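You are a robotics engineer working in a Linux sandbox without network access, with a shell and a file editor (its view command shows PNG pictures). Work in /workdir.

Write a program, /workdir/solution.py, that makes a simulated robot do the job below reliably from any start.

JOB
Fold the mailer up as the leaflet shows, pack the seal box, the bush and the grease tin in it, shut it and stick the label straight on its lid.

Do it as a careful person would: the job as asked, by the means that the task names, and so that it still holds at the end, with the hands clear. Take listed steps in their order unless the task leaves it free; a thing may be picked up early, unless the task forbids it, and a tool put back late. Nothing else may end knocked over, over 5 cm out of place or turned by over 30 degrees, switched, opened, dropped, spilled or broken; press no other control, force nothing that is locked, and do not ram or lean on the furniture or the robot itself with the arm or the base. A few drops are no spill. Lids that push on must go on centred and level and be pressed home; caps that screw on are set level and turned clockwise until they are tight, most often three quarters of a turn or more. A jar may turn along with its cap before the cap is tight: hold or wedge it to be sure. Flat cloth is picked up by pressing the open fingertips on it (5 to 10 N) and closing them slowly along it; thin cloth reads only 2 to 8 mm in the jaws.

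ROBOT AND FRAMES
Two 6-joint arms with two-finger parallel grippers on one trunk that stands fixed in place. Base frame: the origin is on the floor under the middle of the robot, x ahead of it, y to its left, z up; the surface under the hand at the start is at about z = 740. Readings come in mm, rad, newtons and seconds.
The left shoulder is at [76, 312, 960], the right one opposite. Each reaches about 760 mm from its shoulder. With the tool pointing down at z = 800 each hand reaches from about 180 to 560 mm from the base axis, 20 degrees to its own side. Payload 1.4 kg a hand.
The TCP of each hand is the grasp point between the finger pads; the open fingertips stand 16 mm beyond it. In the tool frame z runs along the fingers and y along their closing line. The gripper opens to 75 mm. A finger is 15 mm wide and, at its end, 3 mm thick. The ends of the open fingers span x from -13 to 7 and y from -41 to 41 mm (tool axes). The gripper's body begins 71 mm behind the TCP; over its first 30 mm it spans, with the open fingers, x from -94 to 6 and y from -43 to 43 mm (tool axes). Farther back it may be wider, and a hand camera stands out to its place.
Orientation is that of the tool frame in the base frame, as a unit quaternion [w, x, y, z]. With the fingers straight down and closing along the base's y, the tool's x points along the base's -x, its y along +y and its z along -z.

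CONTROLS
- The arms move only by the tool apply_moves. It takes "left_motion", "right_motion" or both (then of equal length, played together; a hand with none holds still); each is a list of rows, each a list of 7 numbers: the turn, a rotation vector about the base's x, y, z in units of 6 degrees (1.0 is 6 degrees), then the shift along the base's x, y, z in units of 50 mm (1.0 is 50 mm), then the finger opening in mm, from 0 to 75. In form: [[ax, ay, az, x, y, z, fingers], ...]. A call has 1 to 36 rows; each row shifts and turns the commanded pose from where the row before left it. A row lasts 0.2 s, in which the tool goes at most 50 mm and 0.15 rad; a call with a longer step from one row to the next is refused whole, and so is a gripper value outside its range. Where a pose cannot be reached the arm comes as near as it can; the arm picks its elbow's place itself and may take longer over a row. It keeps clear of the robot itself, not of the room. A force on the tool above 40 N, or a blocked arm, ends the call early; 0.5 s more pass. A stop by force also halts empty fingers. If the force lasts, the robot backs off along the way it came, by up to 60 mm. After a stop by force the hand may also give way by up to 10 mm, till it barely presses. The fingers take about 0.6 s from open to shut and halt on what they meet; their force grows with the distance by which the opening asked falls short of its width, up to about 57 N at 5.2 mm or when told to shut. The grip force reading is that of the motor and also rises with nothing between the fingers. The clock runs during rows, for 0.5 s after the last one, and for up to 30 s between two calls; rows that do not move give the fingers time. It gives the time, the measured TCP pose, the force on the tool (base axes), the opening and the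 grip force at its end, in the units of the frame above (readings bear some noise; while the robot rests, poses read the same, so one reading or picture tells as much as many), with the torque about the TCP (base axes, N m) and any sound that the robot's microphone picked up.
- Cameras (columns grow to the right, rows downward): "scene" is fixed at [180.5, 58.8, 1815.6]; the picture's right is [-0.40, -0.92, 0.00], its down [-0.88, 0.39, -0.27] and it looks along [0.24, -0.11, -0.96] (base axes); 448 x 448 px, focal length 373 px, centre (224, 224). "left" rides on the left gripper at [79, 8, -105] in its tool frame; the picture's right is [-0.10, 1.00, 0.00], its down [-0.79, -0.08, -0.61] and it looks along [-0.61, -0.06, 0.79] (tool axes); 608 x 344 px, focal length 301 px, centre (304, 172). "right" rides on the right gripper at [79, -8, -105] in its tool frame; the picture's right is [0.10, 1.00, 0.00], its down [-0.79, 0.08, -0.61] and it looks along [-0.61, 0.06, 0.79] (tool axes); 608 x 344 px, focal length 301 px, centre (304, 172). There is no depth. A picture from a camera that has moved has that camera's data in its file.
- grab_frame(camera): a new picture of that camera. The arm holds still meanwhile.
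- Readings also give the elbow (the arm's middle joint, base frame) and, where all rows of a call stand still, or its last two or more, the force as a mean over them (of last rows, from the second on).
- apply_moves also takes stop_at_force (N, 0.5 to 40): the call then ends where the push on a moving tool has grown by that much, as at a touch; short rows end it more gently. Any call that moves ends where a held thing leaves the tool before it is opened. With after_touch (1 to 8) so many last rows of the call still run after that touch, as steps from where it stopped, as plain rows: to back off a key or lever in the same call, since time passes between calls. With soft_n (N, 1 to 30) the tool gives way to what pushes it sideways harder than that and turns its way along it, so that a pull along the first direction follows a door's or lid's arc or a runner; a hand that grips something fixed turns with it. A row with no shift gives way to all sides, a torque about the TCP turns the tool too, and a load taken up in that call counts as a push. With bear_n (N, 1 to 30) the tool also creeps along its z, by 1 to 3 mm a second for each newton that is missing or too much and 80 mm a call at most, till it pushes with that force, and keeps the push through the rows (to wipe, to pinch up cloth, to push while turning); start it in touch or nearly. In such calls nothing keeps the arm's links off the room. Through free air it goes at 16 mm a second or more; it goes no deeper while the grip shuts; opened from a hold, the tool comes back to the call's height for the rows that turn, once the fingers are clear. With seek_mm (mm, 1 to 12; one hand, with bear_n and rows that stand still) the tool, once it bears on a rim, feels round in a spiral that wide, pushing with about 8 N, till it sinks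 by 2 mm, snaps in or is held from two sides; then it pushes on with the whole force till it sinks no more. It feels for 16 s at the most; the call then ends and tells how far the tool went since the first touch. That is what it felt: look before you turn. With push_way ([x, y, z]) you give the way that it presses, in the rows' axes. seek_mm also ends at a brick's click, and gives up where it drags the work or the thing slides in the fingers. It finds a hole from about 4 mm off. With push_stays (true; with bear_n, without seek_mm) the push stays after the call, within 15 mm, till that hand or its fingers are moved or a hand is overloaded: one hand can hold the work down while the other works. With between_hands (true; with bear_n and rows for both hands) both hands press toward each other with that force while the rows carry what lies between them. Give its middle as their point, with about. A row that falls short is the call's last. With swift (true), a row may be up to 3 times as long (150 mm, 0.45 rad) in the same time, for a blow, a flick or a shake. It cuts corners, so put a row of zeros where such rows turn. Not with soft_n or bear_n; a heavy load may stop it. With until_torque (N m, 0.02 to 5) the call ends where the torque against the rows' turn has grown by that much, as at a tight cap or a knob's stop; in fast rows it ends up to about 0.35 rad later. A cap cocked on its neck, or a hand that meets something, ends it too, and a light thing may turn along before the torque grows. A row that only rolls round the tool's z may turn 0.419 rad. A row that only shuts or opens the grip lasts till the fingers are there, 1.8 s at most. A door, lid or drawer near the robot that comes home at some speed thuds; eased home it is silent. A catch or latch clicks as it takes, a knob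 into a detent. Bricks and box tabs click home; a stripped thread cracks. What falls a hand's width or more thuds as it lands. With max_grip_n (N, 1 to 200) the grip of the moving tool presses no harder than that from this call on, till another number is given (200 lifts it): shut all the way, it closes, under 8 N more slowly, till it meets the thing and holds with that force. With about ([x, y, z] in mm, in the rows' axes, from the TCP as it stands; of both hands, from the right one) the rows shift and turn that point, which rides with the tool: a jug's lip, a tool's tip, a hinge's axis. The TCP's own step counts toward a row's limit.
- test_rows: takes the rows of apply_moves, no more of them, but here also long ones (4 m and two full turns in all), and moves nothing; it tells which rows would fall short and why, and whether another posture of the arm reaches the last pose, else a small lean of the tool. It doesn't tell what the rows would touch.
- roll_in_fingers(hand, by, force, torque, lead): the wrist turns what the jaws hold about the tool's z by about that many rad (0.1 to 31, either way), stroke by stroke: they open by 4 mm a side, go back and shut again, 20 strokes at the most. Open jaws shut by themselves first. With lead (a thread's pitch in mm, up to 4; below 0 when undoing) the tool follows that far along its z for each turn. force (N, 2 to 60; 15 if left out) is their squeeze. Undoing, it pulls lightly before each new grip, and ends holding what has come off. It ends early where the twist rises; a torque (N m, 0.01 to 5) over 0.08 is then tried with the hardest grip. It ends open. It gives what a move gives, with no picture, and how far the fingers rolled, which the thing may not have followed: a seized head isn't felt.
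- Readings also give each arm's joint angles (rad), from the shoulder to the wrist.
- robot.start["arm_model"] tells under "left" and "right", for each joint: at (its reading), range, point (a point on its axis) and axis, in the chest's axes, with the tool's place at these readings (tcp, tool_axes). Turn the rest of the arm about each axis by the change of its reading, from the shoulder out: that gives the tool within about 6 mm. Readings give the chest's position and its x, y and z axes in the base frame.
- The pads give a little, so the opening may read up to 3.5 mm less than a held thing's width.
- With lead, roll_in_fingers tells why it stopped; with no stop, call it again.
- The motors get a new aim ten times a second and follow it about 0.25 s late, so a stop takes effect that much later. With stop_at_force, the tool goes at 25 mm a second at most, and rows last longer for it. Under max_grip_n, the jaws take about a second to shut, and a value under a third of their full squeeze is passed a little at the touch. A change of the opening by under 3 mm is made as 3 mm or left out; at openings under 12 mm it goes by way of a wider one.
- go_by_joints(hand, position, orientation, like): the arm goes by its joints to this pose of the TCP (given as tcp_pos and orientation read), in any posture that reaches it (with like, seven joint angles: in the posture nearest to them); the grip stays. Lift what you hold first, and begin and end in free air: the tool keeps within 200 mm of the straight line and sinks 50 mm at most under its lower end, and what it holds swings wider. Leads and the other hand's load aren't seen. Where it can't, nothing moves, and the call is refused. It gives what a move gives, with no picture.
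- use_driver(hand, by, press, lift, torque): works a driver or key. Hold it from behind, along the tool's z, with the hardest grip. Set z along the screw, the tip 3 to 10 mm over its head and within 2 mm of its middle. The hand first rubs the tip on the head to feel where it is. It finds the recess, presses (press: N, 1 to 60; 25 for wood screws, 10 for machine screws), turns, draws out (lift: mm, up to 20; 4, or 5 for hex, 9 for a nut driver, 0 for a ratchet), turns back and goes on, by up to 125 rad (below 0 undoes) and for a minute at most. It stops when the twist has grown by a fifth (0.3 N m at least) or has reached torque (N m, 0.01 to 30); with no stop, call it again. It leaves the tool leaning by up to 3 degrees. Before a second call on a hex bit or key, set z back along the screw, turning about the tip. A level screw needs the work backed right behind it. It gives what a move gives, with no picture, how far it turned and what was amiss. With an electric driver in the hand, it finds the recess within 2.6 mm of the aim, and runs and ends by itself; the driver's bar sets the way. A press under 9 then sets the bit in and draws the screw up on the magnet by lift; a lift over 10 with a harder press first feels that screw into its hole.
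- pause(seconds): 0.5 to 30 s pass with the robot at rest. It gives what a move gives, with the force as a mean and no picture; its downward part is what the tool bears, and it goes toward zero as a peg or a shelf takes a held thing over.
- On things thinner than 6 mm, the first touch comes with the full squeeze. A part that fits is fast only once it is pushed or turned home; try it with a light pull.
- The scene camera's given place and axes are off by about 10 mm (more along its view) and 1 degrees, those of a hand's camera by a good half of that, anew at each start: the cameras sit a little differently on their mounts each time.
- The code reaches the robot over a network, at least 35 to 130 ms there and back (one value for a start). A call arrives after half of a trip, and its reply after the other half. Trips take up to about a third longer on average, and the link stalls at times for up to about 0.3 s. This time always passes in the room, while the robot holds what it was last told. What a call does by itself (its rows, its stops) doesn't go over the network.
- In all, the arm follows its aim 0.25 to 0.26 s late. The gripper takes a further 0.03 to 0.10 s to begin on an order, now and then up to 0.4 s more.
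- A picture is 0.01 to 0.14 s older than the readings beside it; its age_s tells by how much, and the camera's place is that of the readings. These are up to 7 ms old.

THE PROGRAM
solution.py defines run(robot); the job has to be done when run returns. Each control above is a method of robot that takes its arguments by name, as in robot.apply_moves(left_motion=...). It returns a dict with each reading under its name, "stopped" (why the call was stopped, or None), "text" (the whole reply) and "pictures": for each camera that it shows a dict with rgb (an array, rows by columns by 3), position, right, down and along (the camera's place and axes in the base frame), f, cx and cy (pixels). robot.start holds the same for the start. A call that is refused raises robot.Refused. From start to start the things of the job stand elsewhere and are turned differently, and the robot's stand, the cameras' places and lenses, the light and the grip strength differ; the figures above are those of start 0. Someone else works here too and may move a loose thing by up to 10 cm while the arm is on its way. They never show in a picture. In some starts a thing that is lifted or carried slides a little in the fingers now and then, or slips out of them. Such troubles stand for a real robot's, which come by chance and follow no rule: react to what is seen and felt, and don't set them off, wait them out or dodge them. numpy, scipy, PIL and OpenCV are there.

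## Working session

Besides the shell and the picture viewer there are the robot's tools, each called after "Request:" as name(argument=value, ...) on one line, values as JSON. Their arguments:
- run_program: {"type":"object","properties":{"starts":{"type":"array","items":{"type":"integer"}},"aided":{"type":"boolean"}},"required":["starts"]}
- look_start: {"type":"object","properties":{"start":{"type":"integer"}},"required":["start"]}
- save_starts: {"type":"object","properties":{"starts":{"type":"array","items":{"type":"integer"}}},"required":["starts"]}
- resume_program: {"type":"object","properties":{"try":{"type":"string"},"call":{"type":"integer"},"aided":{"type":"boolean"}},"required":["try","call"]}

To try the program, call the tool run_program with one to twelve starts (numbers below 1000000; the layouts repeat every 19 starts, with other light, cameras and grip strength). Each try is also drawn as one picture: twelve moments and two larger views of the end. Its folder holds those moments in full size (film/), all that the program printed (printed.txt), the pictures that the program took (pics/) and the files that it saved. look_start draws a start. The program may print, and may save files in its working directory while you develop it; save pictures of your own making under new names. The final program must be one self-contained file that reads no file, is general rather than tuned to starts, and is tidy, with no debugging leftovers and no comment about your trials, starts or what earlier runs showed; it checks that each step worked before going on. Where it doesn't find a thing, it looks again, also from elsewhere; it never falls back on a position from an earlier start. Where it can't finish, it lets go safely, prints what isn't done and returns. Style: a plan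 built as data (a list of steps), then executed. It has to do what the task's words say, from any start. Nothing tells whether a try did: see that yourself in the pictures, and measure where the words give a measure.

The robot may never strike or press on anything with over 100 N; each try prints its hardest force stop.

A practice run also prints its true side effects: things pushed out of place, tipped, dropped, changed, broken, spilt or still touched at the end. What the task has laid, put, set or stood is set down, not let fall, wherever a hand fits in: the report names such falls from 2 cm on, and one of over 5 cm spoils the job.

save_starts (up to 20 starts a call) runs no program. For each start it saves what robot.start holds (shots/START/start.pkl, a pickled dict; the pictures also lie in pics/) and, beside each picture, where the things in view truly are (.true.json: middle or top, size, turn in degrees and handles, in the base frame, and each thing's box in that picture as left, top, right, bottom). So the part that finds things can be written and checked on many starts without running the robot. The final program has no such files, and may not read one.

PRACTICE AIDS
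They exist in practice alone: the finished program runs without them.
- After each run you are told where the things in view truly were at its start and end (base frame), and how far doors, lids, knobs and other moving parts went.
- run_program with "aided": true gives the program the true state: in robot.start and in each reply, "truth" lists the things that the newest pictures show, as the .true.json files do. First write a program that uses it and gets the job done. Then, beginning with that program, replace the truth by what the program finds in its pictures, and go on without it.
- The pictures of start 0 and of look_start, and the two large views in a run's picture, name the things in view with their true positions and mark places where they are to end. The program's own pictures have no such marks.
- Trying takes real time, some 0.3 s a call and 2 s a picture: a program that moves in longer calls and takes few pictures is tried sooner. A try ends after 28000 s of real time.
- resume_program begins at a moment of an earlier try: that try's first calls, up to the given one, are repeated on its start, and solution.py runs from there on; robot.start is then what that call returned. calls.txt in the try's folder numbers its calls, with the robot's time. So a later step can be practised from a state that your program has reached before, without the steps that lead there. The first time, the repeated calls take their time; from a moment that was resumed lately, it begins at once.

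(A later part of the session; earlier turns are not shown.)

```bash
cd /workdir; cat dev/src/2_see.py
```

```text
# ---------------------------------------------------------------- pictures

def outward(project, points, tangents, normals):
    """Pixel positions of edge points and the unit normals there that point the way of `normals`."""
    pixels = project(points)
    across = unit((project(points + tangents) - pixels)[:, ::-1] * (1, -1))
    return pixels, across * np.sign(((project(points + normals) - pixels) * across).sum(1))[:, None]


def sample(image, pixels, order=1):
    return map_coordinates(image, [pixels[..., 1], pixels[..., 0]], order=order, cval=np.nan, output=float)


def find_edges(image, inside, pixels, normals, reach):
    """Seeks, within `reach` px along each normal, where `image` drops on leaving the mask `inside`.

    Returns the places and the drops as a share of the level within (nan where nothing is seen).
    """
    steps = np.arange(-reach - 3, reach + 3.1, 0.5)
    probes = pixels[:, None] + normals[:, None] * steps[:, None]
    level = sample(image, probes)
    drop = (level[:, 3:-9] - level[:, 9:-3]) / np.maximum(level[:, 1:-11], 20)
    drop *= sample(inside, probes[:, 1:-11], 0)
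    merit = np.minimum(np.nan_to_num(drop), 1) + 0.05 * np.nan_to_num(drop) - 0.35 * np.abs(steps[6:-6]) / reach
    rows, best = np.arange(len(pixels))[:, None], merit.argmax(1)[:, None]
    around = best + 6 + np.arange(-4, 4)
    slope = np.nan_to_num(level[rows, around] - level[rows, around + 1]).clip(0) + 1e-6
    offset = (slope * (steps[around] + 0.25)).sum(1) / slope.sum(1)
    return pixels + normals * offset[:, None], drop[rows, best][:, 0]


class View:
    """A picture, its camera's pose, and what the hands hide in it."""

    def __init__(self, picture, place, axes, hands):
        self.rgb, self.place, self.axes, self.read = picture["rgb"], place, axes, (place, axes)
        self.focal, self.centre = picture["f"], vec(picture["cx"], picture["cy"]) - 0.5
        self.hidden = np.zeros(self.rgb.shape[:2], np.uint8)
        for corners in hands:
            between = (corners[:, None] + (corners - corners[:, None]) * np.linspace(0, 1, 6)[:, None, None, None])
            ahead = between[(between - place) @ axes[:, 2] > 15]
            if len(ahead) > 2:
                cv2.fillConvexPoly(self.hidden, cv2.convexHull(self.project(ahead).astype(np.int32)), 1)
        self.hidden = cv2.dilate(self.hidden, np.ones((13, 13), np.uint8)) > 0

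    def project(self, points, place=None, axes=None):
        local = (points - (self.place if place is None else place)) @ (self.axes if axes is None else axes)
        return local[..., :2] / np.maximum(local[..., 2:], 1) * self.focal + self.centre

    def rays(self, pixels):
        return unit(np.c_[(pixels - self.centre) / self.focal, np.ones(len(pixels))] @ self.axes.T)

    def on_plane(self, pixels, height):
        rays = self.rays(np.asarray(pixels, float).reshape(-1, 2))
        return self.place + rays * ((height - self.place[2]) / np.minimum(rays[:, 2:], -1e-3))

    def blueness(self):
        """How much blue exceeds red, and where the picture has the card's colour (nan if hidden)."""
        red, green, blue = np.moveaxis(self.rgb.astype(np.float32), 2, 0)
        excess = blue - red
        card = (excess > 0.2 * (blue + red) + 4) & (green - red > 0.2 * excess)
        return np.where(self.hidden, np.nan, excess), np.where(self.hidden, np.nan, card)


# ---------------------------------------------------------------- the mailer

CARD = 2.6
Panel = namedtuple("Panel", "parent hinge out corners")


def mailer_panels():
    """The blank's panels: what each hangs on, a point of its crease, the way out from it, its outline."""
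    def both(half):
        return half + [(-u, v) for u, v in half[::-1]]

    def flip(corners, u_sign, v_sign=1):
        return [(u * u_sign, v * v_sign) for u, v in corners][::u_sign * v_sign]

    def strip(u0, half0, u1, half1):
        return [(u0, -half0), (u1, -half1), (u1, half1), (u0, half0)]

    ear = [(87.3, 57), (130, 57.5), (136.6, 61), (136.6, 94.8), (111.7, 109), (87.3, 110.6)]
    wing = [(80, 114.5), (86.8, 116.7), (98.5, 122), (109, 131.3), (119, 143.8), (129.1, 159.8),
            (129.2, 193.8), (80, 211.1)]
    tuck = [(74.8, 218.3), (74.8, 249.4), (72.8, 257.6), (68.5, 264.1), (62.5, 268.7), (54.1, 270.9)]
    panels = {
        "floor": Panel(None, (0, 0), (0, 1), both([(90.8, -54), (90.8, 54)])),
        "front wall": Panel("floor", (0, -54), (0, -1),
                            both([(4, -102), (9, -106), (11, -112.5), (87.3, -112.5), (87.3, -54)])),
        "back wall": Panel("floor", (0, 54), (0, 1), both([(87.3, 54), (87.3, 113)])),
        "lid": Panel("back wall", (0, 113), (0, 1), both([(80, 113), (80, 218.3)])),
        "tuck flap": Panel("lid", (0, 218.3), (0, 1), both(tuck)),
    }
    for s, side in NAME.items():
        for name, parent, u, corners in (
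                ("front ear", "front wall", 87.3, flip(ear, 1, -1)),
                ("back ear", "back wall", 87.3, ear),
                ("lid wing", "lid", 80, wing),
                ("outer wall", "floor", 90.8, strip(90.8, 55.3, 150, 55.3)),
                ("wall top", side + " outer wall", 150, strip(150, 51.3, 156.6, 51)),
                ("inner wall", side + " wall top", 156.6, strip(156.6, 51, 212.4, 48.2))):
            panels[f"{side} {name}"] = Panel(parent, (s * u, 0), (s, 0), flip(corners, s))
    return panels


PANELS = mailer_panels()
RASTER_ORIGIN = vec(220, 120)


def blank_raster():
    """The flat blank at 1 px per mm, each panel filled with its number."""
    raster = np.full((400, 440), -1, np.int16)
    for number, panel in enumerate(PANELS.values()):
        cv2.fillPoly(raster, [np.round(panel.corners + RASTER_ORIGIN).astype(np.int32)], number)
    return raster


def blank_borders():
    """Points along the panels' borders: panel number, place, outward normal, and whether it is a cut."""
    rows = []
    for number, panel in enumerate(PANELS.values()):
        corners = np.array(panel.corners, float)
        for a, b in zip(corners, np.roll(corners, -1, 0)):
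            along = unit(b - a)
            normal = vec(along[1], -along[0])
            for distance in np.arange(2.5, norm(b - a) - 2.4, 3.5):
                point = a + along * distance
                column, line = np.round(point + 1.6 * normal + RASTER_ORIGIN).astype(int)
                rows.append((number, *point, 0, *normal, 0, RASTER[line, column] < 0))
    rows = np.array(rows)
    return rows[:, 0].astype(int), rows[:, 1:4], rows[:, 4:7], rows[:, 7] > 0


RASTER = blank_raster()
BORDER_PANEL, BORDER_POINT, BORDER_NORMAL, BORDER_CUT = blank_borders()


class Mailer:
    """The mailer's place on the table (x, y, turn) and the angle of each crease."""

    def __init__(self, place, folds=None):
        self.place = vec(*place)
        self.folds = dict(folds or dict.fromkeys(PANELS, 0.0))

    def changed(self, shift=0, folds=()):
        return Mailer(self.place + shift, {**self.folds, **dict(folds)})

    @property
    def origin(self):
        return vec(*self.place[:2], TABLE)

    @property
    def axes(self):
        return rz(self.place[2])

    def frames(self):
        """For each panel, the turn and shift that take its middle sheet from the blank to the room."""
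        frames = {None: (self.axes, self.origin + UP * CARD / 2)}
        for name, panel in PANELS.items():
            axes, shift = frames[panel.parent]
            (out_u, out_v), hinge = panel.out, vec(*panel.hinge, 0)
            fold = ry(-out_u * self.folds[name]) if out_u else rx(out_v * self.folds[name])
            frames[name] = axes @ fold, shift + axes @ (hinge - fold @ hinge)
        return (np.array([frames[name][k] for name in PANELS]) for k in (0, 1))

    def points(self, numbers, flat):
        axes, shifts = self.frames()
        return np.einsum("nij,nj->ni", axes[numbers], flat) + shifts[numbers]

    def surface(self, spacing, without=()):
        """Points spread over the panels."""
        lines, columns = np.nonzero(~np.isin(RASTER[::spacing, ::spacing], (-1, *without)))
        flat = np.c_[np.c_[columns, lines] * spacing - RASTER_ORIGIN, np.zeros(len(lines))]
        return self.points(RASTER[lines * spacing, columns * spacing], flat)

    def depth(self, eye, rays):
        """How far each ray goes before it meets a panel."""
        axes, shifts = self.frames()
        eyes, local = np.einsum("pji,pj->pi", axes, eye - shifts), rays @ axes
        reach = -eyes[:, None, 2] / np.where(np.abs(local[..., 2]) < 1e-6, 1e-6, local[..., 2])
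        spot = eyes[:, None, :2] + local[..., :2] * reach[..., None] + RASTER_ORIGIN
        spot = np.round(spot.clip(0, (439, 399))).astype(int)
        met = (RASTER[spot[..., 1], spot[..., 0]] == np.arange(len(PANELS))[:, None]) & (reach > 0)
        return np.where(met, reach, np.inf).min(0)

    def edges(self, view, only=slice(None)):
        """The border points at which this view should show the card's colour end.

        Returns their panels, their places on the blank, their pixels and the outward normals there.
        """
        numbers, flat, cut = BORDER_PANEL[only], BORDER_POINT[only], BORDER_CUT[only]
        axes = next(self.frames())[numbers]
        faces = axes[:, :, 2]
        normals = np.einsum("nij,nj->ni", axes, BORDER_NORMAL[only])
        toward = view.place - self.points(numbers, flat)
        distance, facing = norm(toward), (unit(toward) * faces).sum(1)
        flat = flat + np.outer(np.sign(facing), UP * CARD / 2)
        points = self.points(numbers, flat)
        pixels, across = outward(view.project, points, np.cross(faces, normals), normals)
        seen = self.depth(view.place, unit(points - normals - view.place)) > distance - 3 - 3 / (abs(facing) + 0.01)
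        alone = np.isinf(self.depth(view.place, view.rays(pixels + across * (2 + 3 * view.focal / distance)[:, None])))
        rim = cut & ((unit(toward) * normals).sum(1) * CARD * view.focal / distance > 1.2)
        keep = seen & (alone | rim) & (abs(facing) > 0.15) & (toward @ view.axes[:, 2] < -30)
        return numbers[keep], flat[keep], pixels[keep], across[keep]


def match_edges(mailer, view, colours, reach, only=slice(None)):
    """Pairs the mailer's borders with edges in a view; also tells how many were looked for."""
    numbers, flat, pixels, across = mailer.edges(view, only)
    found, drop = find_edges(*colours, pixels, across, reach)
    good = np.nan_to_num(drop) > 0.55
    return (numbers[good], flat[good], found[good], across[good]), int(np.isfinite(drop).sum())


def support(mailer, views, colours, reach=3, only=slice(None)):
    """How many border points show an edge where they should, and how many could."""
    matches = [match_edges(mailer, view, colour, reach, only) for view, colour in zip(views, colours)]
    return sum(len(match[0]) for match, _ in matches), sum(count for _, count in matches)


def search_place(mailer, views, colours, span, without=()):
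    """The place within `span` (x, y, turn) at which most of the mailer lies on the card's colour."""
    body = (mailer.surface(12, without) - mailer.origin) @ mailer.axes
    maps = [np.pad(np.nan_to_num(3 * card - 2), 1) for _, card in colours]
    place = mailer.place
    for scale in (1, 0.2):
        dx, dy, turns = (np.linspace(-s, s, n) * scale for s, n in zip(span, (21, 21, 13)))
        shifts, scores = block(dx + place[0], dy + place[1], (TABLE,)), 0
        points = np.array([body @ rz(place[2] + turn).T + shifts[:, None] for turn in turns], np.float32)
        for view, merit in zip(views, maps):
            spot = (view.project(points) + 1.5).clip(0, np.array(merit.shape[::-1]) - 1).astype(int)
            scores = scores + merit[spot[..., 1], spot[..., 0]].sum(-1)
        turn, shift = np.unravel_index(np.argmax(scores), scores.shape)
        place = vec(*shifts[shift, :2], place[2] + turns[turn])
    return Mailer(place, mailer.folds)


def refine(mailer, views, colours, creases, reaches, only=slice(None), give=0.2):
    """Fits the mailer's place, these creases and small errors of the cameras to the edges in the views.

    `give` is the weight, in px per mm, that keeps the place where it was. The views take their new poses.
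    """
    count = 3 + len(creases)
    weights = np.r_[np.full(3, give), np.full(len(creases), 0.3), np.tile((1, 1, 1, 4, 4, 4), len(views))]

    def changed(x):
        folds = ((name, mailer.folds[name] + d) for name, d in zip(creases, x[3:]))
        return mailer.changed(x[:3], folds), [(view.read[0] + d[:3], rotation(d[3:]) @ view.read[1])
                                              for view, d in zip(views, x[count:].reshape(-1, 6))]

    x = np.concatenate([np.zeros(count)] + [np.r_[view.place - view.read[0], turn_of(view.axes @ view.read[1].T)]
                                            for view in views])
    fitted = mailer
    for reach in reaches:
        matches = [match_edges(fitted, view, colour, reach, only)[0] for view, colour in zip(views, colours)]
        scale = max(reach / 4, 0.8)

        def misfit(x):
            trial, poses = changed(x)
            gaps = np.concatenate([((view.project(trial.points(numbers, flat), *pose) - found) * across).sum(1)
                                   for view, pose, (numbers, flat, found, across) in zip(views, poses, matches)])
            return np.r_[np.sign(gaps) * np.sqrt(np.log1p((gaps / scale) ** 2)) * min(scale, 1), x * weights]

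        x = least_squares(misfit, x, max_nfev=8).x
        fitted, poses = changed(x)
        for view, pose in zip(views, poses):
            view.place, view.axes = pose
    return fitted


def carried_by(*creases):
    """The numbers of the panels that turn with these creases."""
    family = list(creases)
    for name, panel in PANELS.items():
        family += [name] * (panel.parent in family)
    return [list(PANELS).index(name) for name in family]


def scan_crease(mailer, views, colours, crease, low, high, only):
    """Tries a crease over its range and keeps the angle that the edges bear out best."""
    trials = [mailer.changed(folds={crease: angle}) for angle in np.arange(low, high + 1, 2.0)]
    counts = np.array([support(trial, views, colours, 2, only) for trial in trials])
    return trials[np.argmax(np.convolve(counts @ (1, -0.35), (0.4, 1, 0.4), "same"))]


def track(mailer, views, ranges, span):
    """The mailer as the views show it, and the share of its edges that they bear out."""
    colours = [view.blueness() for view in views]
    mailer = mailer.changed(folds={name: np.clip(mailer.folds[name], *limits) for name, limits in ranges.items()})
    unsure = carried_by(*ranges)
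    mailer = search_place(mailer, views, colours, span, unsure)
    mailer = refine(mailer, views, colours, [], (8, 4), ~np.isin(BORDER_PANEL, unsure))
    names = list(ranges)
    for k, name in enumerate(names):
        later = [other for other in names[k + 1:] if carried_by(other)[0] in carried_by(name)]
        only = np.isin(BORDER_PANEL, carried_by(name)) & ~np.isin(BORDER_PANEL, carried_by(*later))
        mailer = scan_crease(mailer, views, colours, name, *ranges[name], only)
    mailer = refine(mailer, views, colours, list(PANELS)[1:], (6, 4, 3))
    found, sought = support(mailer, views, colours, 2)
    return mailer, found / max(sought, 100)


def locate_camera(mailer, view):
    """The camera's pose from the blank's outline, with a weight matrix for it; None if it won't fit."""
    colours, place, axes, x = view.blueness(), view.place, view.axes, np.zeros(6)
    for reach in (36, 24, 14, 8, 4, 3):
        (numbers, flat, found, across), count = match_edges(mailer, view, colours, reach)
        if len(found) < 40:
            return None
        points = mailer.points(numbers, flat)

        def misfit(x):
            pixels = view.project(points, place + x[:3], rotation(x[3:] / 3.5) @ axes)
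            return np.r_[((pixels - found) * across).sum(1), x * reach / 150]

        fit = least_squares(misfit, x, loss="cauchy", f_scale=reach / 5)
        x = fit.x
        view.place, view.axes = place + x[:3], rotation(x[3:] / 3.5) @ axes
    if np.median(np.abs(fit.fun[:-6])) > 0.45 or len(found) < 0.7 * count:
        return None
    spread = np.linalg.inv(fit.jac.T @ fit.jac) * 0.3 ** 2 + np.eye(6) * 0.6 ** 2
    return np.linalg.cholesky(np.linalg.inv(spread)).T


def locate_fingers(arm, views):
    """Points on the open fingertips' outline (tool axes), their pixels and the outline's normals."""
    tint = np.mean([np.abs(view.rgb[..., 2].astype(float) - view.rgb[..., 0]) for view in views], 0)
    grey = np.median(tint[:110]) - tint
    inside = (grey > 0.5 * np.median(grey[230:270, 150:190])).astype(float)
    corners = np.array([(7, 7, -5), (7, 3, 16), (7, 0, 16), (-7, 0, 16), (-19, 0, 0)]) + (0, arm.width / 2, 0)
    rows = [(mirror * (a + (b - a) * k), mirror * unit(b - a), mirror * vec(*normal))
            for mirror in (vec(1, 1, 1), vec(1, -1, 1))
            for a, b, normal, shares in zip(corners, corners[1:], [(0, 1, 0), (0, 0, 1), (0, -1, 0), (0, -1, 0)],
                                            [np.linspace(0.1, 0.85, 6), (0.4, 0.5, 0.6), (0.3, 0.5, 0.7), (0.3, 0.6)])
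            for k in shares]
    points, tangents, normals = map(np.array, zip(*rows))
    x = np.zeros(6)

    def project(points, x):
        return views[0].project(points, *arm.mount(np.r_[np.zeros(12), x * ERROR_SPREAD[12:]]))

    for reach in (28, 20, 12, 6, 3, 3):
        pixels, across = outward(lambda p: project(p, x), points, tangents, normals)
        found, drop = find_edges(grey, inside, pixels, across, reach)
        good = np.nan_to_num(drop) > 0.35
        x = least_squares(lambda x: np.r_[((project(points, x) - found) * across).sum(1)[good], x * 0.5],
                          x, loss="soft_l1", f_scale=reach / 4).x
    return points[good], found[good], across[good]
```

```bash
cd /workdir; cat dev/src/3_cell.py
```

```text
# ---------------------------------------------------------------- the robot and what it knows

class Side:
    """Turns poses given for the mailer's right side into waypoints for its right or left side."""

    def __init__(self, mailer, sign):
        self.origin, self.sign = mailer.origin, sign
        self.turn = mailer.axes * (sign, 1, 1)
        self.folds = {name.replace(NAME[sign] + " ", ""): angle for name, angle in mailer.folds.items()}

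    def spot(self, panel, u, v, folds=()):
        """Where a point of the blank is with these creases changed, and the way that its inner face looks."""
        folds = {**self.folds, **dict(folds)}
        axes, shifts = Mailer((0, 0, 0), {name: folds.get(name.replace("right ", ""), 0) for name in PANELS}).frames()
        number = list(PANELS).index(panel if panel in PANELS else "right " + panel)
        return axes[number] @ vec(u, v, 0) + shifts[number] - UP * TABLE, axes[number][:, 2]

    def way(self, point, axes, grip, finger=0, force=(0, 0, 0), pace=40):
        """Puts the end of a pad (finger +1 or -1, by the tool's y) or the middle (0) at `point`, pushing there."""
        offset = self.turn @ axes[:, 1] * finger * grip / 2
        force = self.turn @ vec(*force)
        return Way(self.origin + self.turn @ vec(*point) - offset, self.turn @ axes * (1, self.sign, 1),
                   grip, np.r_[force, np.cross(offset / 1000, force)], pace)

    def shifted(self, way, *shift, pace=30):
        return way._replace(tip=way.tip + self.turn @ vec(*shift), load=np.zeros(6), pace=pace)


def raised(way, height, pace=40):
    return way._replace(tip=way.tip + UP * height, load=np.zeros(6), pace=pace)


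def hand_points(way):
    return np.concatenate(hand_parts(way.grip)) @ way.axes.T + way.tip


class Cell:
    """The robot, its arms, and the latest knowledge of the mailer and the table."""

    def __init__(self, robot):
        self.robot = robot
        self.arms = {side: Arm(side, robot.start) for side in NAME}
        self.mailer = Mailer((340, 0, -90))
        self.table = None
        self.things = {}
        self.heard = ""

    def side(self, sign):
        return Side(self.mailer, sign)

    def move(self, paths, by_joints=False, free=False, still=0, grip_force=None):
        """Takes the hands along their waypoints together; `free` says that they end touching nothing."""
        samples = {side: self.arms[side].sample(ways, by_joints) for side, ways in paths.items()}
        count = max(map(len, samples.values())) + still
        for side, path in samples.items():
            if min(joint_margin(joints) for joints, _, _ in path) < 0:
                raise Trouble(f"the {NAME[side]} hand cannot reach there")
            path += path[-1:] * (count - len(path))
        options = {"max_grip_n": grip_force} if grip_force else {}
        done = 0
        while done < count:
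            done += self.send({NAME[side] + "_motion": [self.arms[side].row(*row) for row in path[done:done + 36]]
                               for side, path in samples.items()}, options)
        for side, ways in paths.items():
            self.arms[side].goal = ways[-1]
            if free:
                self.arms[side].trim()

    def send(self, motions, options):
        """Plays rows and tells how many were done; card that slips from between the fingers only delays them."""
        try:
            reply = self.robot.apply_moves(**motions, **options)
            fault = reply["stopped"] or ("out of reach" in reply["text"] and "an arm fell short")
        except self.robot.Refused as refusal:
            reply, fault = self.robot.pause(seconds=0.5), str(refusal)
        self.heard += reply["text"]
        for arm in self.arms.values():
            arm.read(reply)
            if fault and (arm.name + "_motion" in motions or arm.name in fault):
                arm.restart()
        slip = re.search(r"row (\d+).*left the tool", fault or "")
        if fault and not slip:
            raise Trouble(fault)
        return int(slip[1]) if slip else 36

    def hands(self):
        return [part @ axes.T + tip for arm in self.arms.values()
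                for tip, axes in [arm.pose()] for part in hand_parts(arm.width)]

    def view(self, side):
        arm = self.arms[side]
        picture = self.robot.grab_frame(camera=arm.name)["pictures"][arm.name]
        view = View(picture, *arm.camera(arm.joints, arm.gravity(arm.joints), arm.errors), [])
        tip, axes = arm.pose()
        mount = tip - axes @ TIP + axes @ arm.mount(arm.errors)[0]
        view = View(picture, view.place, view.axes, [part for part in self.hands() if norm(part.mean(0) - mount) > 40])
        view.side, view.joints, view.torques = side, arm.joints, arm.gravity(arm.joints)
        return view

    def scene_view(self):
        picture = self.robot.grab_frame(camera="scene")["pictures"]["scene"]
        axes = np.c_[picture["right"], picture["down"], picture["along"]]
        return View(picture, vec(*picture["position"]), axes, self.hands())

    def home(self, *sides):
        """Takes the hands to where their cameras overlook the mailer from its front corners."""
        self.move({side: [self.side(side).way((150, -85, 215), attitude(-35, 20), 75)] for side in sides or NAME},
                  True, True)

    def look(self, ranges=None, span=(12, 12, 6)):
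        """Finds the mailer's place anew, and the creases named in `ranges`, each within its range."""
        self.home()
        views = [self.view(side) for side in NAME]
        self.mailer, share = track(self.mailer, views, ranges or {}, span)
        return self.mailer.folds

    def aim(self, side, creases=()):
        """Looks from close by. Returns the mailer's side, shifted by what this hand is off by here."""
        view = self.view(side)
        seen = refine(self.mailer, [view], [view.blueness()], creases, (24, 12, 6, 3))
        tip = self.arms[side].pose()[0]
        true_tip = view.place + view.axes @ view.read[1].T @ (tip - view.read[0])
        self.mailer = Mailer(self.mailer.place, seen.folds)
        frame = Side(seen, side)
        frame.origin = frame.origin + tip - true_tip
        return frame

    def park(self, *sides):
        self.move({side: [Way(vec(290, -380 * side, 930), attitude(180), 0)] for side in sides}, True, True)


# ---------------------------------------------------------------- calibration

def calibration_poses(arm, mailer, count):
    """Poses, as unlike each other as can be, from which the hand's camera sees the blank."""
    random, poses = np.random.default_rng(0), []
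    for _ in range(4000):
        axes = attitude(random.uniform(30, 330), random.uniform(-30, 25), random.uniform(-35, 35))
        sight = axes @ vec(-0.4, 0, 0.92)
        target = mailer.origin + mailer.axes @ vec(random.uniform(-50, 50), random.uniform(0, 80), 0)
        way = Way(target - sight * random.uniform(240, 380) + axes @ (TIP - arm.camera_place), axes, 75)
        points = hand_points(way)
        if (sight[2] < -0.75 and points[:, 2].min() > TABLE + 105 and 215 < points[:, 0].min()
                and points[:, 0].max() < 560 and joint_margin(arm.joints_for(way.tip, axes)) > 0.15):
            poses.append(way)
        if len(poses) == 120:
            break
    postures = np.array([arm.joints_for(way.tip, way.axes) for way in poses]) * (1, 1, 1, 1.5, 1.5, 0.7)
    picks = [np.argmin(norm(postures - postures.mean(0)))]
    while len(picks) < count:
        picks.append(np.argmax(norm(postures[:, None] - postures[picks]).min(1)))
    return [poses[k] for k in picks[:1] + sorted(picks[1:], key=lambda k: postures[k, 5])]


def fit_errors(cell, sights, fingers):
    """Fits both arms' errors and the blank's place to the camera poses and fingertips seen so far."""
    arms, start = list(cell.arms.values()), cell.mailer

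    def misfit(x):
        mailer, parts = start.changed(x[36:]), [x[36:] / (50, 50, 20)]
        for arm, errors in zip(arms, x[:36].reshape(2, 18)):
            parts.append((errors - ERROR_MEAN) / ERROR_SPREAD)
            for view, place, axes, weight in (sight for sight in sights if sight[0].side == arm.side):
                camera = arm.camera(view.joints, view.torques, errors)
                parts.append(weight @ np.r_[mailer.axes.T @ (camera[0] - mailer.origin) - place,
                                            turn_of(mailer.axes.T @ camera[1] @ axes.T) * 3.5])
            if arm.side in fingers:
                points, found, across = fingers[arm.side]
                parts.append(((sights[0][0].project(points, *arm.mount(errors)) - found) * across).sum(1))
        return np.concatenate(parts)

    x = least_squares(misfit, np.r_[arms[0].errors, arms[1].errors, 0, 0, 0], loss="soft_l1", f_scale=2,
                      x_scale=np.r_[ERROR_SPREAD, ERROR_SPREAD, 3, 3, 1], max_nfev=8).x
    cell.mailer = start.changed(x[36:])
    for arm, errors in zip(arms, x[:36].reshape(2, 18)):
        arm.errors = errors
        arm.goal = Way(*arm.pose(arm.aim), arm.goal.grip)
    return np.sqrt(np.mean(misfit(x) ** 2))


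def calibrate(cell):
    """Learns each arm's errors from pictures of the flat blank and of the fingertips."""
    cell.park(RIGHT, LEFT)
    views = [cell.scene_view()] + survey(cell)
    cell.mailer = search_place(Mailer((340, 0, -90)), views, [view.blueness() for view in views], (180, 260, 54))
    sights, fingers = [], {}
    for side, arm in cell.arms.items():
        own = []
        for way in calibration_poses(arm, cell.mailer, 8):
            cell.move({side: [way]}, True, True, still=1)
            view = cell.view(side)
            own.append(view)
            weight = locate_camera(cell.mailer, view)
            if weight is not None:
                back = cell.mailer.axes.T
                sights.append((view, back @ (view.place - cell.mailer.origin), back @ view.axes,
                               weight @ np.kron(np.eye(2), back.T)))
                fit_errors(cell, sights, fingers)
        if sum(view.side == side for view, *_ in sights) < 5:
            raise Trouble(f"the {arm.name} camera does not see the blank's outline")
        fingers[side] = locate_fingers(arm, own)
        misfit = fit_errors(cell, sights, fingers)
        cell.park(side)
        views += own
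    if misfit > 2.5:
        raise Trouble("the pictures of the blank do not agree")
    cell.dev = views, sights, fingers, misfit


def survey(cell):
    """Pictures of the table to either side, near and far."""
    views = []
    for x, y, z, lean in ((250, 330, 900, -18), (390, 300, 940, 0)):
        cell.move({side: [Way(vec(x, -y * side, z), attitude(180, lean), 0)] for side in NAME}, True, True, still=1)
        views += [cell.view(side) for side in NAME]
    cell.park(RIGHT, LEFT)
    return views
```

```bash
cd /workdir; cat dev/src/4_fold.py
```

```text
# ---------------------------------------------------------------- moves on the card

def landing(way, height=45):
    """Waypoints that come down on `way` from above and then exert its force."""
    return [raised(way, height), raised(way, 10), raised(way, 0, 6), way._replace(pace=6)]


def hold(cell, side, u, v, head=0, lean=30, grip=60, force=15):
    """Holds the card down on the table with two fingertips."""
    point = (u, v, CARD + 7 * abs(sind(lean)))
    cell.move({side: landing(cell.side(side).way(point, attitude(head, lean), grip, force=-UP * force), 60)})


def let_go(cell, *sides, height=60):
    cell.move({side: [raised(cell.arms[side].goal, 0), raised(cell.arms[side].goal, height)] for side in sides})


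def slide(cell, side, place):
    """Slides the mailer to a new place with two fingertips on its floor."""
    cell.park(-side)
    hold(cell, side, 0, -14, lean=15, grip=66, force=8)
    start, target = cell.arms[side].goal, Mailer(place, cell.mailer.folds)
    turn = target.axes @ cell.mailer.axes.T
    tip = target.origin + turn @ (start.tip - cell.mailer.origin)
    drag = np.r_[5.5 * unit(tip - start.tip), 0, 0, 0]
    end = start._replace(tip=tip, axes=turn @ start.axes, pace=12)
    cell.move({side: [start._replace(load=start.load + drag), end._replace(load=end.load + drag)]})
    behind = (tip - cell.arms[side].pose()[0]) * (1, 1, 0)
    cell.move({side: [end._replace(tip=tip + behind, load=end.load + drag), end]})
    cell.mailer = target
    let_go(cell, side)


def pinch_up(cell, side, edge, head, lean, finger, tilt=35):
    """Bends up an edge that lies flat: one finger pins the card behind the crease, the other lifts the edge."""
    arm, frame, axes = cell.arms[side], cell.side(side), attitude(head, lean, 2.5 * finger)
    out = axes[:, 1] * finger
    middle = vec(*edge, 2 + 7 * abs(sind(lean))) + out * (3.5 - 37.5)
    cell.move({side: [raised(frame.way(middle, axes, 75), 60), raised(frame.way(middle, axes, 75), 14, 20)]}, still=1)
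    frame = cell.aim(side)
    press = frame.way(middle, axes, 75, force=-25 * UP)
    press = press._replace(load=np.r_[press.load[:3], np.cross(frame.turn @ -out * 0.018, press.load[:3])])
    cell.move({side: landing(press)[1:]}, still=1, grip_force=10)
    cell.move({side: [press._replace(grip=0)]})
    pin = middle + UP - out * 35
    for angle in np.linspace(0, tilt, 5):
        way = frame.way(pin, attitude(head, lean, -angle * finger), arm.width, -finger, -25 * UP, 15 if angle else 0.8)
        cell.move({side: [way._replace(grip=0)]})
        if arm.width < 64 - angle / 4:
            break
    clear = frame.way(pin + 14 * UP, attitude(head, lean, -0.8 * angle * finger), 75, -finger, pace=15)
    cell.move({side: [way._replace(grip=75)] * 3 + [way._replace(grip=75, load=np.zeros(6)), clear, raised(clear, 60)]},
              grip_force=200)
    return angle == tilt


def radial(angle):
    """The way out along the back wall at this angle, and the way in which it folds further."""
    return vec(0, cosd(angle), sind(angle)), vec(0, -sind(angle), cosd(angle))


def lift_back_wall(cell, side, peak=108):
    """Raises the back wall and lid by a finger's pad, slid under a wing like a spatula."""
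    frame, start = cell.side(side), cell.mailer.folds["back wall"]

    def spatula(angle, depth=28, drop=0, push=0):
        axes = rx(np.interp(angle, (45, 108), (0, 45))) @ attitude(-90, 12, -58)
        out, on = radial(angle)
        point = vec(129, 54, 1.5) + 112 * out - drop * on + depth * axes[:, 2]
        return frame.way(point, axes, 75, -1, on * push, 12)

    hold(cell, -side, 64, -24, lean=35, grip=50, force=18)
    entry = spatula(start, -25, 12)
    cell.move({side: [raised(entry, 50), entry, spatula(start, 25, 8)]})
    cell.move({side: [spatula(angle, min(56, 28 + 1.5 * (angle - start)), push=min(1.5, (angle - start) / 15))
                      for angle in np.linspace(start, peak, 12)]})
    cell.move({side: [spatula(angle, 56) for angle in np.linspace(peak, 45, 8)] + [spatula(45, -30, 12)]})
    cell.move({side: [frame.shifted(cell.arms[side].goal, 30, -60, 30)]})
    let_go(cell, -side)


def blend(angle, table):
    """The tool's attitude at this angle, from rows of angle, head, lean and tilt."""
    angles, *columns = zip(*table)
    return attitude(*(np.interp(angle, angles, column) for column in columns))


def behind(point, inward, axes, gap=0):
    """Where the shut fingers' end is when it stands `gap` off the card's outer face at `point`."""
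    return point - inward * (gap + CARD / 2 + np.abs(inward @ axes[:, :2]) @ (7, 3))


def sweep(cell, side, pusher, start, end, push, most, step=14):
    """Pushes a flap round, raising or easing the push by what the soft arm is behind or ahead."""
    angle, last, stalls = start, start, 0
    while stalls < 3:
        goal = min(end, max(last, angle + step))
        cell.move({side: [pusher(a, push=push) for a in np.linspace(last, goal, 3)[1:]]})
        way = pusher(goal, push=1)
        lag = (way.tip - cell.arms[side].pose()[0]) @ unit(way.load[:3]) + 0.4 * push
        angle = goal - lag / ((way.tip - pusher(goal - 1).tip) @ unit(way.load[:3]))
        if goal == end and lag < 2:
            break
        stalls += (goal < last + 2) * (1.5 if push == most else 0.5)
        last, push = goal, np.clip(push + 0.17 * lag, 0.3, most)
    return angle


def dwell(cell, side, seconds):
    cell.move({side: [cell.arms[side].goal]}, still=int(5 * seconds))


def ease_back(pusher, reached, rest, gap):
    """Waypoints that follow a flap back to where it rests, and leave it."""
    return [pusher(angle) for angle in np.linspace(reached - 6, min(rest, reached - 6), 6)] + [pusher(min(rest, reached - 6), gap)]


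def crease_back_wall(cell, side, peak=142):
    """Pushes the leaning back wall and lid over forward, so that they stand upright when let go."""
    frame, start = cell.side(side), cell.mailer.folds["back wall"]

    def pusher(angle, gap=0, push=0):
        axes = attitude(-90, np.interp(angle, (45, 85), (14, 0)), -50)
        out, on = radial(angle)
        if angle < 90:
            point = vec(129, 61 + 17 * cosd(angle), 1.5) + 135 * out + 84 * axes[:, 2]
        else:
            point = vec(65, 61, 1.5) + 81 * out - 2 * on
        return frame.way(point - gap * on, axes, 0, force=on * push, pace=14)

    hold(cell, -side, 178, 0, grip=75)
    entry = pusher(start, 14)
    outside = frame.shifted(entry, 95, -10, 10)
    cell.move({side: [frame.shifted(outside, 25, -110, 80), raised(outside, 20), outside, entry]})
    cell.move({side: [pusher(angle, push=(angle - 40) / 40) for angle in np.linspace(start, 110, 9)]})
    reached = sweep(cell, side, pusher, 110, peak, 2.5, 5)
    dwell(cell, side, 14)
    ways = ease_back(pusher, reached, 70, 14)
    cell.move({side: ways + [frame.shifted(ways[-1], 110, 0, 30)]})
    let_go(cell, -side)


def crease_front_wall(cell, side, peak=128, tilt=27):
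    """Scoops up the front wall's raised edge with a pad and pushes the wall over, so that it stands when let go."""
    frame, start = cell.side(side), cell.mailer.folds["front wall"]
    bite = np.clip((58.5 * sind(start) - 4) / cosd(tilt), 3, 10)

    def pusher(angle, gap=0, push=0):
        axes = attitude(0, np.interp(angle, (40, 110), (26, 40)), tilt)
        edge, inward = frame.spot("front wall", 40, -112.5, {"front wall": angle})
        edge, out = edge - inward * CARD / 2, vec(0, -cosd(angle), sind(angle))
        slant, depth = max(0, 90 - tilt - angle), np.interp(angle, (15, 35, 63, 100), (bite, bite - 2, bite + 2, 14))
        point = edge + depth * rx(tilt) @ -UP + gap * axes[:, 1] if slant else edge - depth * out - gap * inward
        return frame.way(point * (1, 1, 0) + UP * max(point[2], 4), axes, 30, 1,
                         push * (inward - out * 0.6 * np.tan(np.radians(slant))), 12)

    hold(cell, -side, 28, 25, -8, 40, 36, 22)
    entry = pusher(start, 10)
    cell.move({side: [raised(entry, 70), raised(entry, 15), entry, pusher(start), pusher(start, push=3)]})
    reached = sweep(cell, side, pusher, start, peak, 3.5, 7)
    dwell(cell, side, 14)
    ways = ease_back(pusher, reached, 72, 10)
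    cell.move({side: ways + [raised(ways[-1], 60)]})
    let_go(cell, -side)


EAR_SWEEPS = {"back": (1, [(0, -78, 5, -50), (50, -105, 12, -50), (100, -118, 28, -50), (125, -120, 30, -40), (170, -108, 30, -22)]),
              "front": (-1, [(50, 30, 40, 30), (85, 15, 46, 8), (170, 15, 46, 0)])}


def crease_ear(cell, side, end, peak=170):
    """Pushes an ear round until it nearly lies against its wall, so that it stays square when let go."""
    frame, (sign, attitudes) = cell.side(side), EAR_SWEEPS[end]
    ear, wall = end + " ear", end + " wall"
    start = frame.folds[ear]

    def pusher(angle, gap=0, push=0):
        axes = blend(angle, attitudes)
        standing = np.interp(angle, (start, start + 25, 100, 170), (frame.folds[wall], 83, 83, 62))
        point, inward = frame.spot(ear, 123, 77 * sign, {ear: angle, wall: standing})
        return frame.way(behind(point, inward, axes, gap), axes, 0, force=inward * push, pace=14)

    hold(cell, -side, 30, 0, 0, 38, 44, 20)
    entry = pusher(start, 12)
    outside = frame.shifted(entry, 32, 0, 5)
    cell.move({side: [frame.shifted(outside, 25, -15 - 15 * sign, 70), outside, entry]})
    reached = sweep(cell, side, pusher, start, peak, 1.2, 4, 22)
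    dwell(cell, side, 3)
    ways = ease_back(pusher, reached, 90, 10)
    cell.move({side: ways + [frame.shifted(ways[-1], 25, -10 - 10 * sign, 60)]})
    let_go(cell, -side)


def wall_grasp(frame, wall, grip=0, tilt=0, back=0, push=0):
    """The pose that holds the front wall at this angle, with the mailer tipped back by `tilt`."""
    hinge, axes = vec(0, 54, 0), rx(90 - wall - tilt) @ attitude(0, 33)
    point = hinge + rx(-tilt) @ (frame.spot("front wall", 40, -88, {"front wall": wall})[0] - hinge)
    return frame.way(point - back * axes[:, 2], axes, grip, force=-UP * push, pace=40 if back else 12)


def take_front_wall(cell, side):
    frame = cell.side(side)
    wall = frame.folds["front wall"]
    cell.move({side: [wall_grasp(frame, wall, 46, back=60), wall_grasp(frame, wall, 46)]})
    cell.move({side: [wall_grasp(frame, wall)]}, still=5, grip_force=15)


def hold_front_wall(cell, side):
    take_front_wall(cell, side)
    cell.move({side: [wall_grasp(cell.side(side), 87, push=14)]})


def free_front_wall(cell, side):
    frame = cell.side(side)
    cell.move({side: [wall_grasp(frame, 87, 46)] * 4 + [wall_grasp(frame, 87, 46, back=70)]}, grip_force=200)


def press_ears(cell, side, force=9):
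    """Stands the front and back walls upright: the fingers' sloping edges press on two ears and draw them in."""
    frame, axes = cell.side(side), attitude(180, -46)

    def presser(share, push=0):
        tops = [frame.spot(f"{end} ear", 126, 100.8 * sign, {f"{end} wall": 91 * share + frame.folds[f"{end} wall"] * (1 - share)})[0]
                for end, sign in (("front", -1), ("back", 1))]
        return np.mean(tops, 0) + vec(-13, 0, 5), tops[1][1] - tops[0][1] - 4, -UP * push

    def way(share, push=0):
        point, grip, force = presser(share, push)
        return frame.way(point, axes, np.clip(grip - max(0, presser(0)[1] - 75), 13, 75), force=force, pace=6)

    cell.move({side: [raised(way(0), 70), raised(way(0), 25, 20)]}, True, True, still=1)
    frame = cell.aim(side)
    cell.move({side: [raised(way(0), 12, 10), way(0), way(0, force)] + [way(share, force) for share in np.linspace(0, 1, 9)]})


ROLL_ATTITUDES = [(20, -90, 10, -55), (90, -90, 20, -42), (135, -90, 28, -25), (180, -90, 28, -8), (240, -90, 28, 0)]


def side_pusher(frame):
    """The angle of a side wall's far end, and the poses in which a finger leads it up and over the ears."""
    outer = frame.folds["outer wall"]
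    start = outer + frame.folds["wall top"] + frame.folds["inner wall"]

    def pusher(angle, gap=0, push=0):
        axes = blend(angle, ROLL_ATTITUDES)
        up = np.interp(angle, (start, max(start + 93 - outer, 125)), (outer, 92))
        folds = {"outer wall": up, "wall top": (angle - up) / 2, "inner wall": (angle - up) / 2}
        point, inward = frame.spot("inner wall", np.interp(angle, (50, 100), (212.4, 195)), -6, folds)
        point = (point - inward * (CARD / 2 + gap) + axes[:, 2] * np.interp(angle, (45, 100), (14, 0))
                 - axes[:, 1] * np.interp(angle, (45, 135, 200), (5, 3, 0)))
        point[2] = max(point[2] + np.interp(angle, (135, 180), (0, 3)), 3)
        return frame.way(point, axes, np.interp(angle, (110, 175, 200, 235, 270), (0, 70, 70, 33, 10)), 1, inward * push, 14)

    return max(start, 8), pusher


def clear_wing(cell, side):
    """Pushes a lid wing back, out of the way of the side wall."""
    frame = cell.side(side)
    edge = frame.spot("lid wing", 129, 178, {"back wall": 90})[0]
    near, far = (frame.way((118, v, 116), attitude(-90, 25, -50), 0, pace=15) for v in (edge[1] - 32, 72))
    cell.move({side: [frame.shifted(near, 30, -10, 25, pace=40), near, far, far, frame.shifted(near, 60, 0, 15)]})


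def raise_side(cell, side, peak=125):
    """Half raises a side wall: one hand tips the mailer back so that a finger of the other gets under it."""
    frame, holder = cell.side(side), cell.side(-side)
    start, pusher = side_pusher(frame)
    entry, skim, wall = pusher(start), np.r_[-1.5 * UP, 0, 0, 0], frame.folds["front wall"]
    outside = frame.shifted(entry, 32, 0, 0, pace=8)
    take_front_wall(cell, -side)
    if holder.folds["outer wall"] > 80:
        cell.move({-side: [wall_grasp(holder, wall, push=8)]})
        clear_wing(cell, side)
    cell.move({side: [raised(outside, 70), raised(outside, 15)]})
    cell.move({-side: [wall_grasp(holder, wall, tilt=tilt) for tilt in (8, 16)]})
    cell.move({side: [outside._replace(load=skim), entry._replace(load=skim, pace=7)]})
    cell.move({-side: [wall_grasp(holder, wall, tilt=8), raised(wall_grasp(holder, wall), -5, 8), wall_grasp(holder, 87, push=14)]})
    reached = sweep(cell, side, pusher, start, peak, 1, 4, 20)
    dwell(cell, side, 3)
    ways = ease_back(pusher, reached, 55, 15)
    cell.move({side: ways + [raised(ways[-1], 50)]})
    free_front_wall(cell, -side)


def roll_side(cell, side):
    """Rolls a half-raised side wall over the ears, and latches it."""
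    frame, first = cell.side(side), cell.side(-side).folds["outer wall"] < 80
    start, pusher = side_pusher(frame)
    (press_ears if first else hold_front_wall)(cell, -side)
    if first:
        clear_wing(cell, side)
    cell.move({side: [raised(pusher(start, 14), 40), pusher(start, 14)]})
    sweep(cell, side, pusher, start, 215, 1, 4, 20)
    cell.move({side: [pusher(225, push=2), pusher(238, push=1.5)]})
    latched = latch_side(cell, side, frame)
    let_go(cell, side, height=70)
    (let_go if first else free_front_wall)(cell, -side)
    return latched


def latch_side(cell, side, frame):
    """Squeezes the inner wall's tabs across the floor, then draws them down into their slots with a light grip."""
    axes, clicks = attitude(-90, 28), cell.heard.count("click")

    def astride(height, grip, push=0, pace=8):
        return frame.way((87 - max(0, grip / 2 - 5), -6, height), axes, grip, force=-UP * push, pace=pace)

    for height, force in ((10, 28), (30, 9), (18, 45), (30, 11), (18, 57), (30, 13)):
        cell.move({side: [astride(height, 28, 5 * (height < 20)), astride(height, 28)]}, grip_force=200)
        cell.move({side: [astride(height, 0)]}, still=5, grip_force=force)
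        if height > 10:
            low = astride(max(10, height - 10), 0, 1.8 * min(force, 9), 3)
            cell.move({side: [astride(height, 0)] * 2 + [low]}, still=1, grip_force=min(force, 10))
        cell.move({side: [cell.arms[side].goal._replace(grip=22, load=np.zeros(6))]}, still=1, grip_force=200)
        if cell.heard.count("click") > clicks:
            return True
    return False
```

```bash
cd /workdir; cat dev/harness.py; cat dev/x4.py; cat dev/hs.py; cat dev/mk.sh dev/last.sh
```

```text
# ---- dev harness
import os,sys,pickle,time
np.set_printoptions(precision=1,suppress=True,linewidth=200)
DRY='fake.py' in sys.argv[0]
LOG=open('log.txt','a') if os.path.exists('.link') else sys.stdout
def say(*a): print(*a,file=LOG,flush=True)
def short(n): return ''.join(w[0] for w in n.split())
class Spy:
    def __init__(s,robot,n=0): s.robot=robot; s.n=n; s.start=robot.start; s.Refused=robot.Refused; s.truth={}; s.last=robot.start
    def recent(s): return {k:t for k,t in s.truth.items() if s.n-t['n']<3}
    def __getattr__(s,k):
        def f(**kw):
            r=getattr(s.robot,k)(**kw); s.n+=1
            s.fresh={t['name']:dict(t,n=s.n) for t in r.get('truth') or []}; s.truth.update(s.fresh)
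            if k!='grab_frame': s.last=r
            ex=[l for l in r.get('text','').split('\n') if l and not l.startswith(('left_','right_','t:','chest','left joints allow','right joints allow'))]
            if ex and k!='grab_frame': say('  !!',s.n,str(ex)[:230])
            return r
        return f
_view,_scene=Cell.view,Cell.scene_view
def keep(cell,v,tag):
    if os.path.exists('.link'):
        os.makedirs('v',exist_ok=True); n=cell.robot.n
        pickle.dump(dict(v=v.__dict__,m=(cell.mailer.place,cell.mailer.folds),truth=cell.robot.fresh),open(f'v/{n:03d}.pkl','wb')); cv2.imwrite(f'v/{n:03d}_{tag}.png',v.rgb[...,::-1])
    return v
Cell.view=lambda c,s:keep(c,_view(c,s),NAME[s]); Cell.scene_view=lambda c:keep(c,_scene(c),'scene')
def freeze(o):
    if isinstance(o,Way): return ('Way',tuple(o))
    if type(o).__name__ in('Arm','Mailer','Table','View','Thing'): return ('obj',type(o).__name__,freeze(o.__dict__))
    if isinstance(o,dict): return {k:freeze(v) for k,v in o.items()}
    if isinstance(o,(list,tuple)): return ('seq',[freeze(v) for v in o])
    return o
def thaw(o):
    if isinstance(o,tuple):
        if o[0]=='Way': return Way(*o[1])
        if o[0]=='seq': return [thaw(v) for v in o[1]]
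        x=object.__new__(globals()[o[1]]); x.__dict__.update(thaw(o[2])); return x
    return {k:thaw(v) for k,v in o.items()} if isinstance(o,dict) else o
def save(cell,tag=''):
    os.makedirs('st',exist_ok=True); cell.heard=''; pickle.dump(freeze({k:v for k,v in cell.__dict__.items() if k!='robot'}),open(f'st/{cell.robot.n}.pkl','wb')); cell.__dict__.pop('dev',0)
    say(f'== call {cell.robot.n} t={cell.robot.last["t"]:.0f}',tag)
def resume(robot,run,n,st='*'):
    import glob
    c=object.__new__(Cell); c.__dict__.update(thaw(pickle.load(open(glob.glob(f'/workdir/runs/{run:03d}_start{st}/st/{n}.pkl')[0],'rb')))); c.robot=Spy(robot,n); c.__dict__.pop('dev',0)
    if DRY: robot.adopt(c)
    return c
def now(cell,*names):
    T=cell.robot.fresh; return {short(k[7:]):round(t['now']) for k,t in T.items() if 'now' in t and (k[7:] in names if names else abs(t['now'])>1.5)}
def show(cell,side,tag=''):
    a=cell.arms[side]; M=cell.mailer.axes.T; t,R=a.pose()
    say('  ',cell.robot.n,tag,a.name[0],'at',(M@(a.goal.tip-cell.mailer.origin)).round().astype(int),'err',M@(t-a.goal.tip),'F',M@a.force,'cmd',M@a.goal.load[:3],'w',round(a.width),now(cell))
def compare(cell):
    m=cell.robot.truth.get('mailer')
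    if m: say('  ',cell.robot.n,'pose',cell.mailer.place,'-truth',cell.mailer.place-(*m['centre'][:2],m['yaw']),{short(k):(round(a),round(cell.robot.recent().get('mailer '+k,{}).get('now',-99))) for k,a in cell.mailer.folds.items() if abs(a)>3 or abs(cell.robot.recent().get('mailer '+k,{}).get('now',0))>3})

_look=Cell.look
def sync(cell):
    if DRY: return
    cell.scene_view(); T=cell.robot.recent(); m=T['mailer']; p=vec(*m['centre'][:2],m['yaw'])
    if not hasattr(cell,'off'): cell.off=cell.mailer.place-p
    cell.mailer=Mailer(p+cell.off,{k:T.get('mailer '+k,{}).get('now',a) for k,a in cell.mailer.folds.items()})
    say('  ',cell.robot.n,'at',p,{short(k):round(a) for k,a in cell.mailer.folds.items() if abs(a)>1.5})
def truth_look(cell,ranges=None,span=None):
    cell.home()
    if DRY: cell.mailer=cell.mailer.changed(folds={k:(a+b)/2 for k,(a,b) in (ranges or {}).items()}); return cell.mailer.folds
    for s in NAME: cell.view(s)
    sync(cell); return cell.mailer.folds
def stepwise(cell,side,ways,n,tag=''):
    for k in range(0,len(ways),n): _move(cell,{side:ways[k:k+n]}); show(cell,side,tag)
_move=Cell.move
TRACE=[0]; SNAP=[0]
def traced(cell,paths,*a,**k):
    if DRY: return _move(cell,paths,*a,**k)
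    if TRACE[0] and len(paths)==1 and len(list(paths.values())[0])>8:
        (s,w),=paths.items(); return stepwise(cell,s,w,TRACE[0])
    _move(cell,paths,*a,**k)
    if TRACE[0]:
        for s in paths:
            if cell.arms[s].goal.load.any():
                show(cell,s)
                if SNAP[0]: cell.view(s)
Cell.move=traced

_aim=Cell.aim
def loud_aim(cell,side,*a):
    if DRY: return cell.side(side)
    f=_aim(cell,side,*a); say('   aim',NAME[side][0],cell.mailer.axes.T@(f.origin-cell.mailer.origin),turn_of(f.turn@cell.side(side).turn.T)[2].round(1)); return f
Cell.aim=loud_aim

def both_look(cell,ranges=None,span=(30,30,10)):
    if DRY: return truth_look(cell,ranges)
    f=_look(cell,ranges,span); cell.scene_view(); compare(cell); return f

def guard(f):
    def run(robot):
        try: f(robot)
        except Exception:
            if DRY: raise
            import traceback; say(*traceback.format_exc().split('\n')[-4:])
    return run
Cell.look=both_look

def rng(a,b,d): return (d,d) if DRY else (a,b)
def peek(c,s,tag=''): c.view(s); show(c,s,tag)
def tl(c,tag,**dry):
    names={short(k):k for k in PANELS}
    f=truth_look(c,{names[k]:(v,v) for k,v in dry.items()}); save(c,tag); return {short(k):v for k,v in f.items()}
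def where(c,s,tag=''):
    c.view(s); m=c.robot.fresh.get('mailer')
    if m: p=vec(*m['centre'][:2],m['yaw'])+getattr(c,'off',0)-c.mailer.place; say('  ',c.robot.n,tag,'shift',(c.mailer.axes.T@np.r_[p[:2],0])[:2],round(p[2]),'z',m['centre'][2],'tilt',m['tilt'],now(c,*[k for k in PANELS if 'wall' in k]))
WHERE=[0]
def traced2(cell,paths,*a,**k):
    traced(cell,paths,*a,**k)
    if WHERE[0] and not DRY: where(cell,WHERE[0],''.join(NAME[s][0] for s in paths))
Cell.move=traced2
@guard
def run(robot):
    c=resume(robot,53,320,5); s=LEFT; c.mailer.folds['front wall']=85
    raise_side(c,s); c.mailer.folds['left outer wall']=49; f=tl(c,'raised',low=50,liw=8,llw=-3); 
    TRACE[0]=99; say('latched',roll_side(c,s)); TRACE[0]=0;c.mailer.folds.update({'left outer wall':90,'left wall top':81,'left inner wall':99}); f=tl(c,'rolled')
"""clearance of whole hands (with wrist links) against the mailer, the slab and the other hand"""
exec(open('/workdir/dev/rc.py').read())
from multiprocessing import Pool
def tube(a,b,r):
    d=unit(b-a); x=unit(np.cross(d,(.3,.5,.8))); y=np.cross(d,x); return np.array([e+r*(x*cosd(k)+y*sind(k)) for e in(a,b) for k in range(0,360,45)])
PN=['f+t','f+r','f-t','f-r','body','wrist','cam','motor','link','fore']
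def solid(side,w):
    q=ARM[side].joints_for(w.tip,w.axes); _,R,P,D=ARM[side].chain(q)
    return [p@w.axes.T+w.tip for p in hand_parts(w.grip)]+[tube(P[4]-30*D[4],P[4]+88*D[4],32),tube(P[3],P[4],36),tube(P[2]+(P[3]-P[2])*.2,P[3],36)],joint_margin(q)
def dense(parts): return np.concatenate([(p[:,None]+(p-p[:,None])*k)[np.triu_indices(len(p))].reshape(-1,3) for p in parts for k in(.25,.5,.75)])
def gaps(parts,P): return [(P@E[:,:3].T+E[:,3]).max(1) for E in(ConvexHull(p).equations for p in parts)]
def clearance(side,w,P,others=None,near=14,contact=None):
    S,m=solid(side,w); far=norm(P-(w.tip if contact is None else contact)); out=[]
    for n,d in zip(PN,gaps(S,P)): out.append(((d-1.3+np.maximum(0,45-far)*.3)[far>near].min()*(1.6 if n[0]=='f' and n!='fore' else 1),n))
    H=np.concatenate(S); out.append((np.maximum(H[:,0]-150,np.maximum(H[:,2]-893,840-H[:,2])).min(),'slab'))
    out.append((H[norm(H-w.tip)>60][:,2].min()-TABLE-3,'table'))
    if others is not None: out+=[(d.min(),'hand '+n) for n,d in zip(PN,gaps(S,others))]
    c=min(out); return round(c[0]),c[1],round(m,2)
def M(place=(412,-20,-90),**k):
    names={short(n):n for n in PANELS}; f={}
    for a,b in k.items():
        for n in ([names[a]] if a in names else [names['r'+a],names['l'+a]]): f[n]=b
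    return Mailer(place).changed(folds=f)
#!/bin/bash
cd /workdir; cat dev/src/*.py ${1:+dev/harness.py} "$@" > solution.py; python3 -m py_compile solution.py
#!/bin/bash
cd /workdir; R=$(ls -d runs/* | tail -1); echo $R $(date +%T); cat $R/log.txt | cut -c1-260 | sed -e 's/  */ /g' -e "s/'//g; s/, llw: 1[01]//; s/llw: 1[01], //" | tail -n ${N:-200}; ls $R/v/*.png >/dev/null 2>&1 && python3 dev/sheet.py -c ${1:-4} -s ${2:-0.6} -r $(ls $R/v/*.png | tail -n ${3:-16})
```

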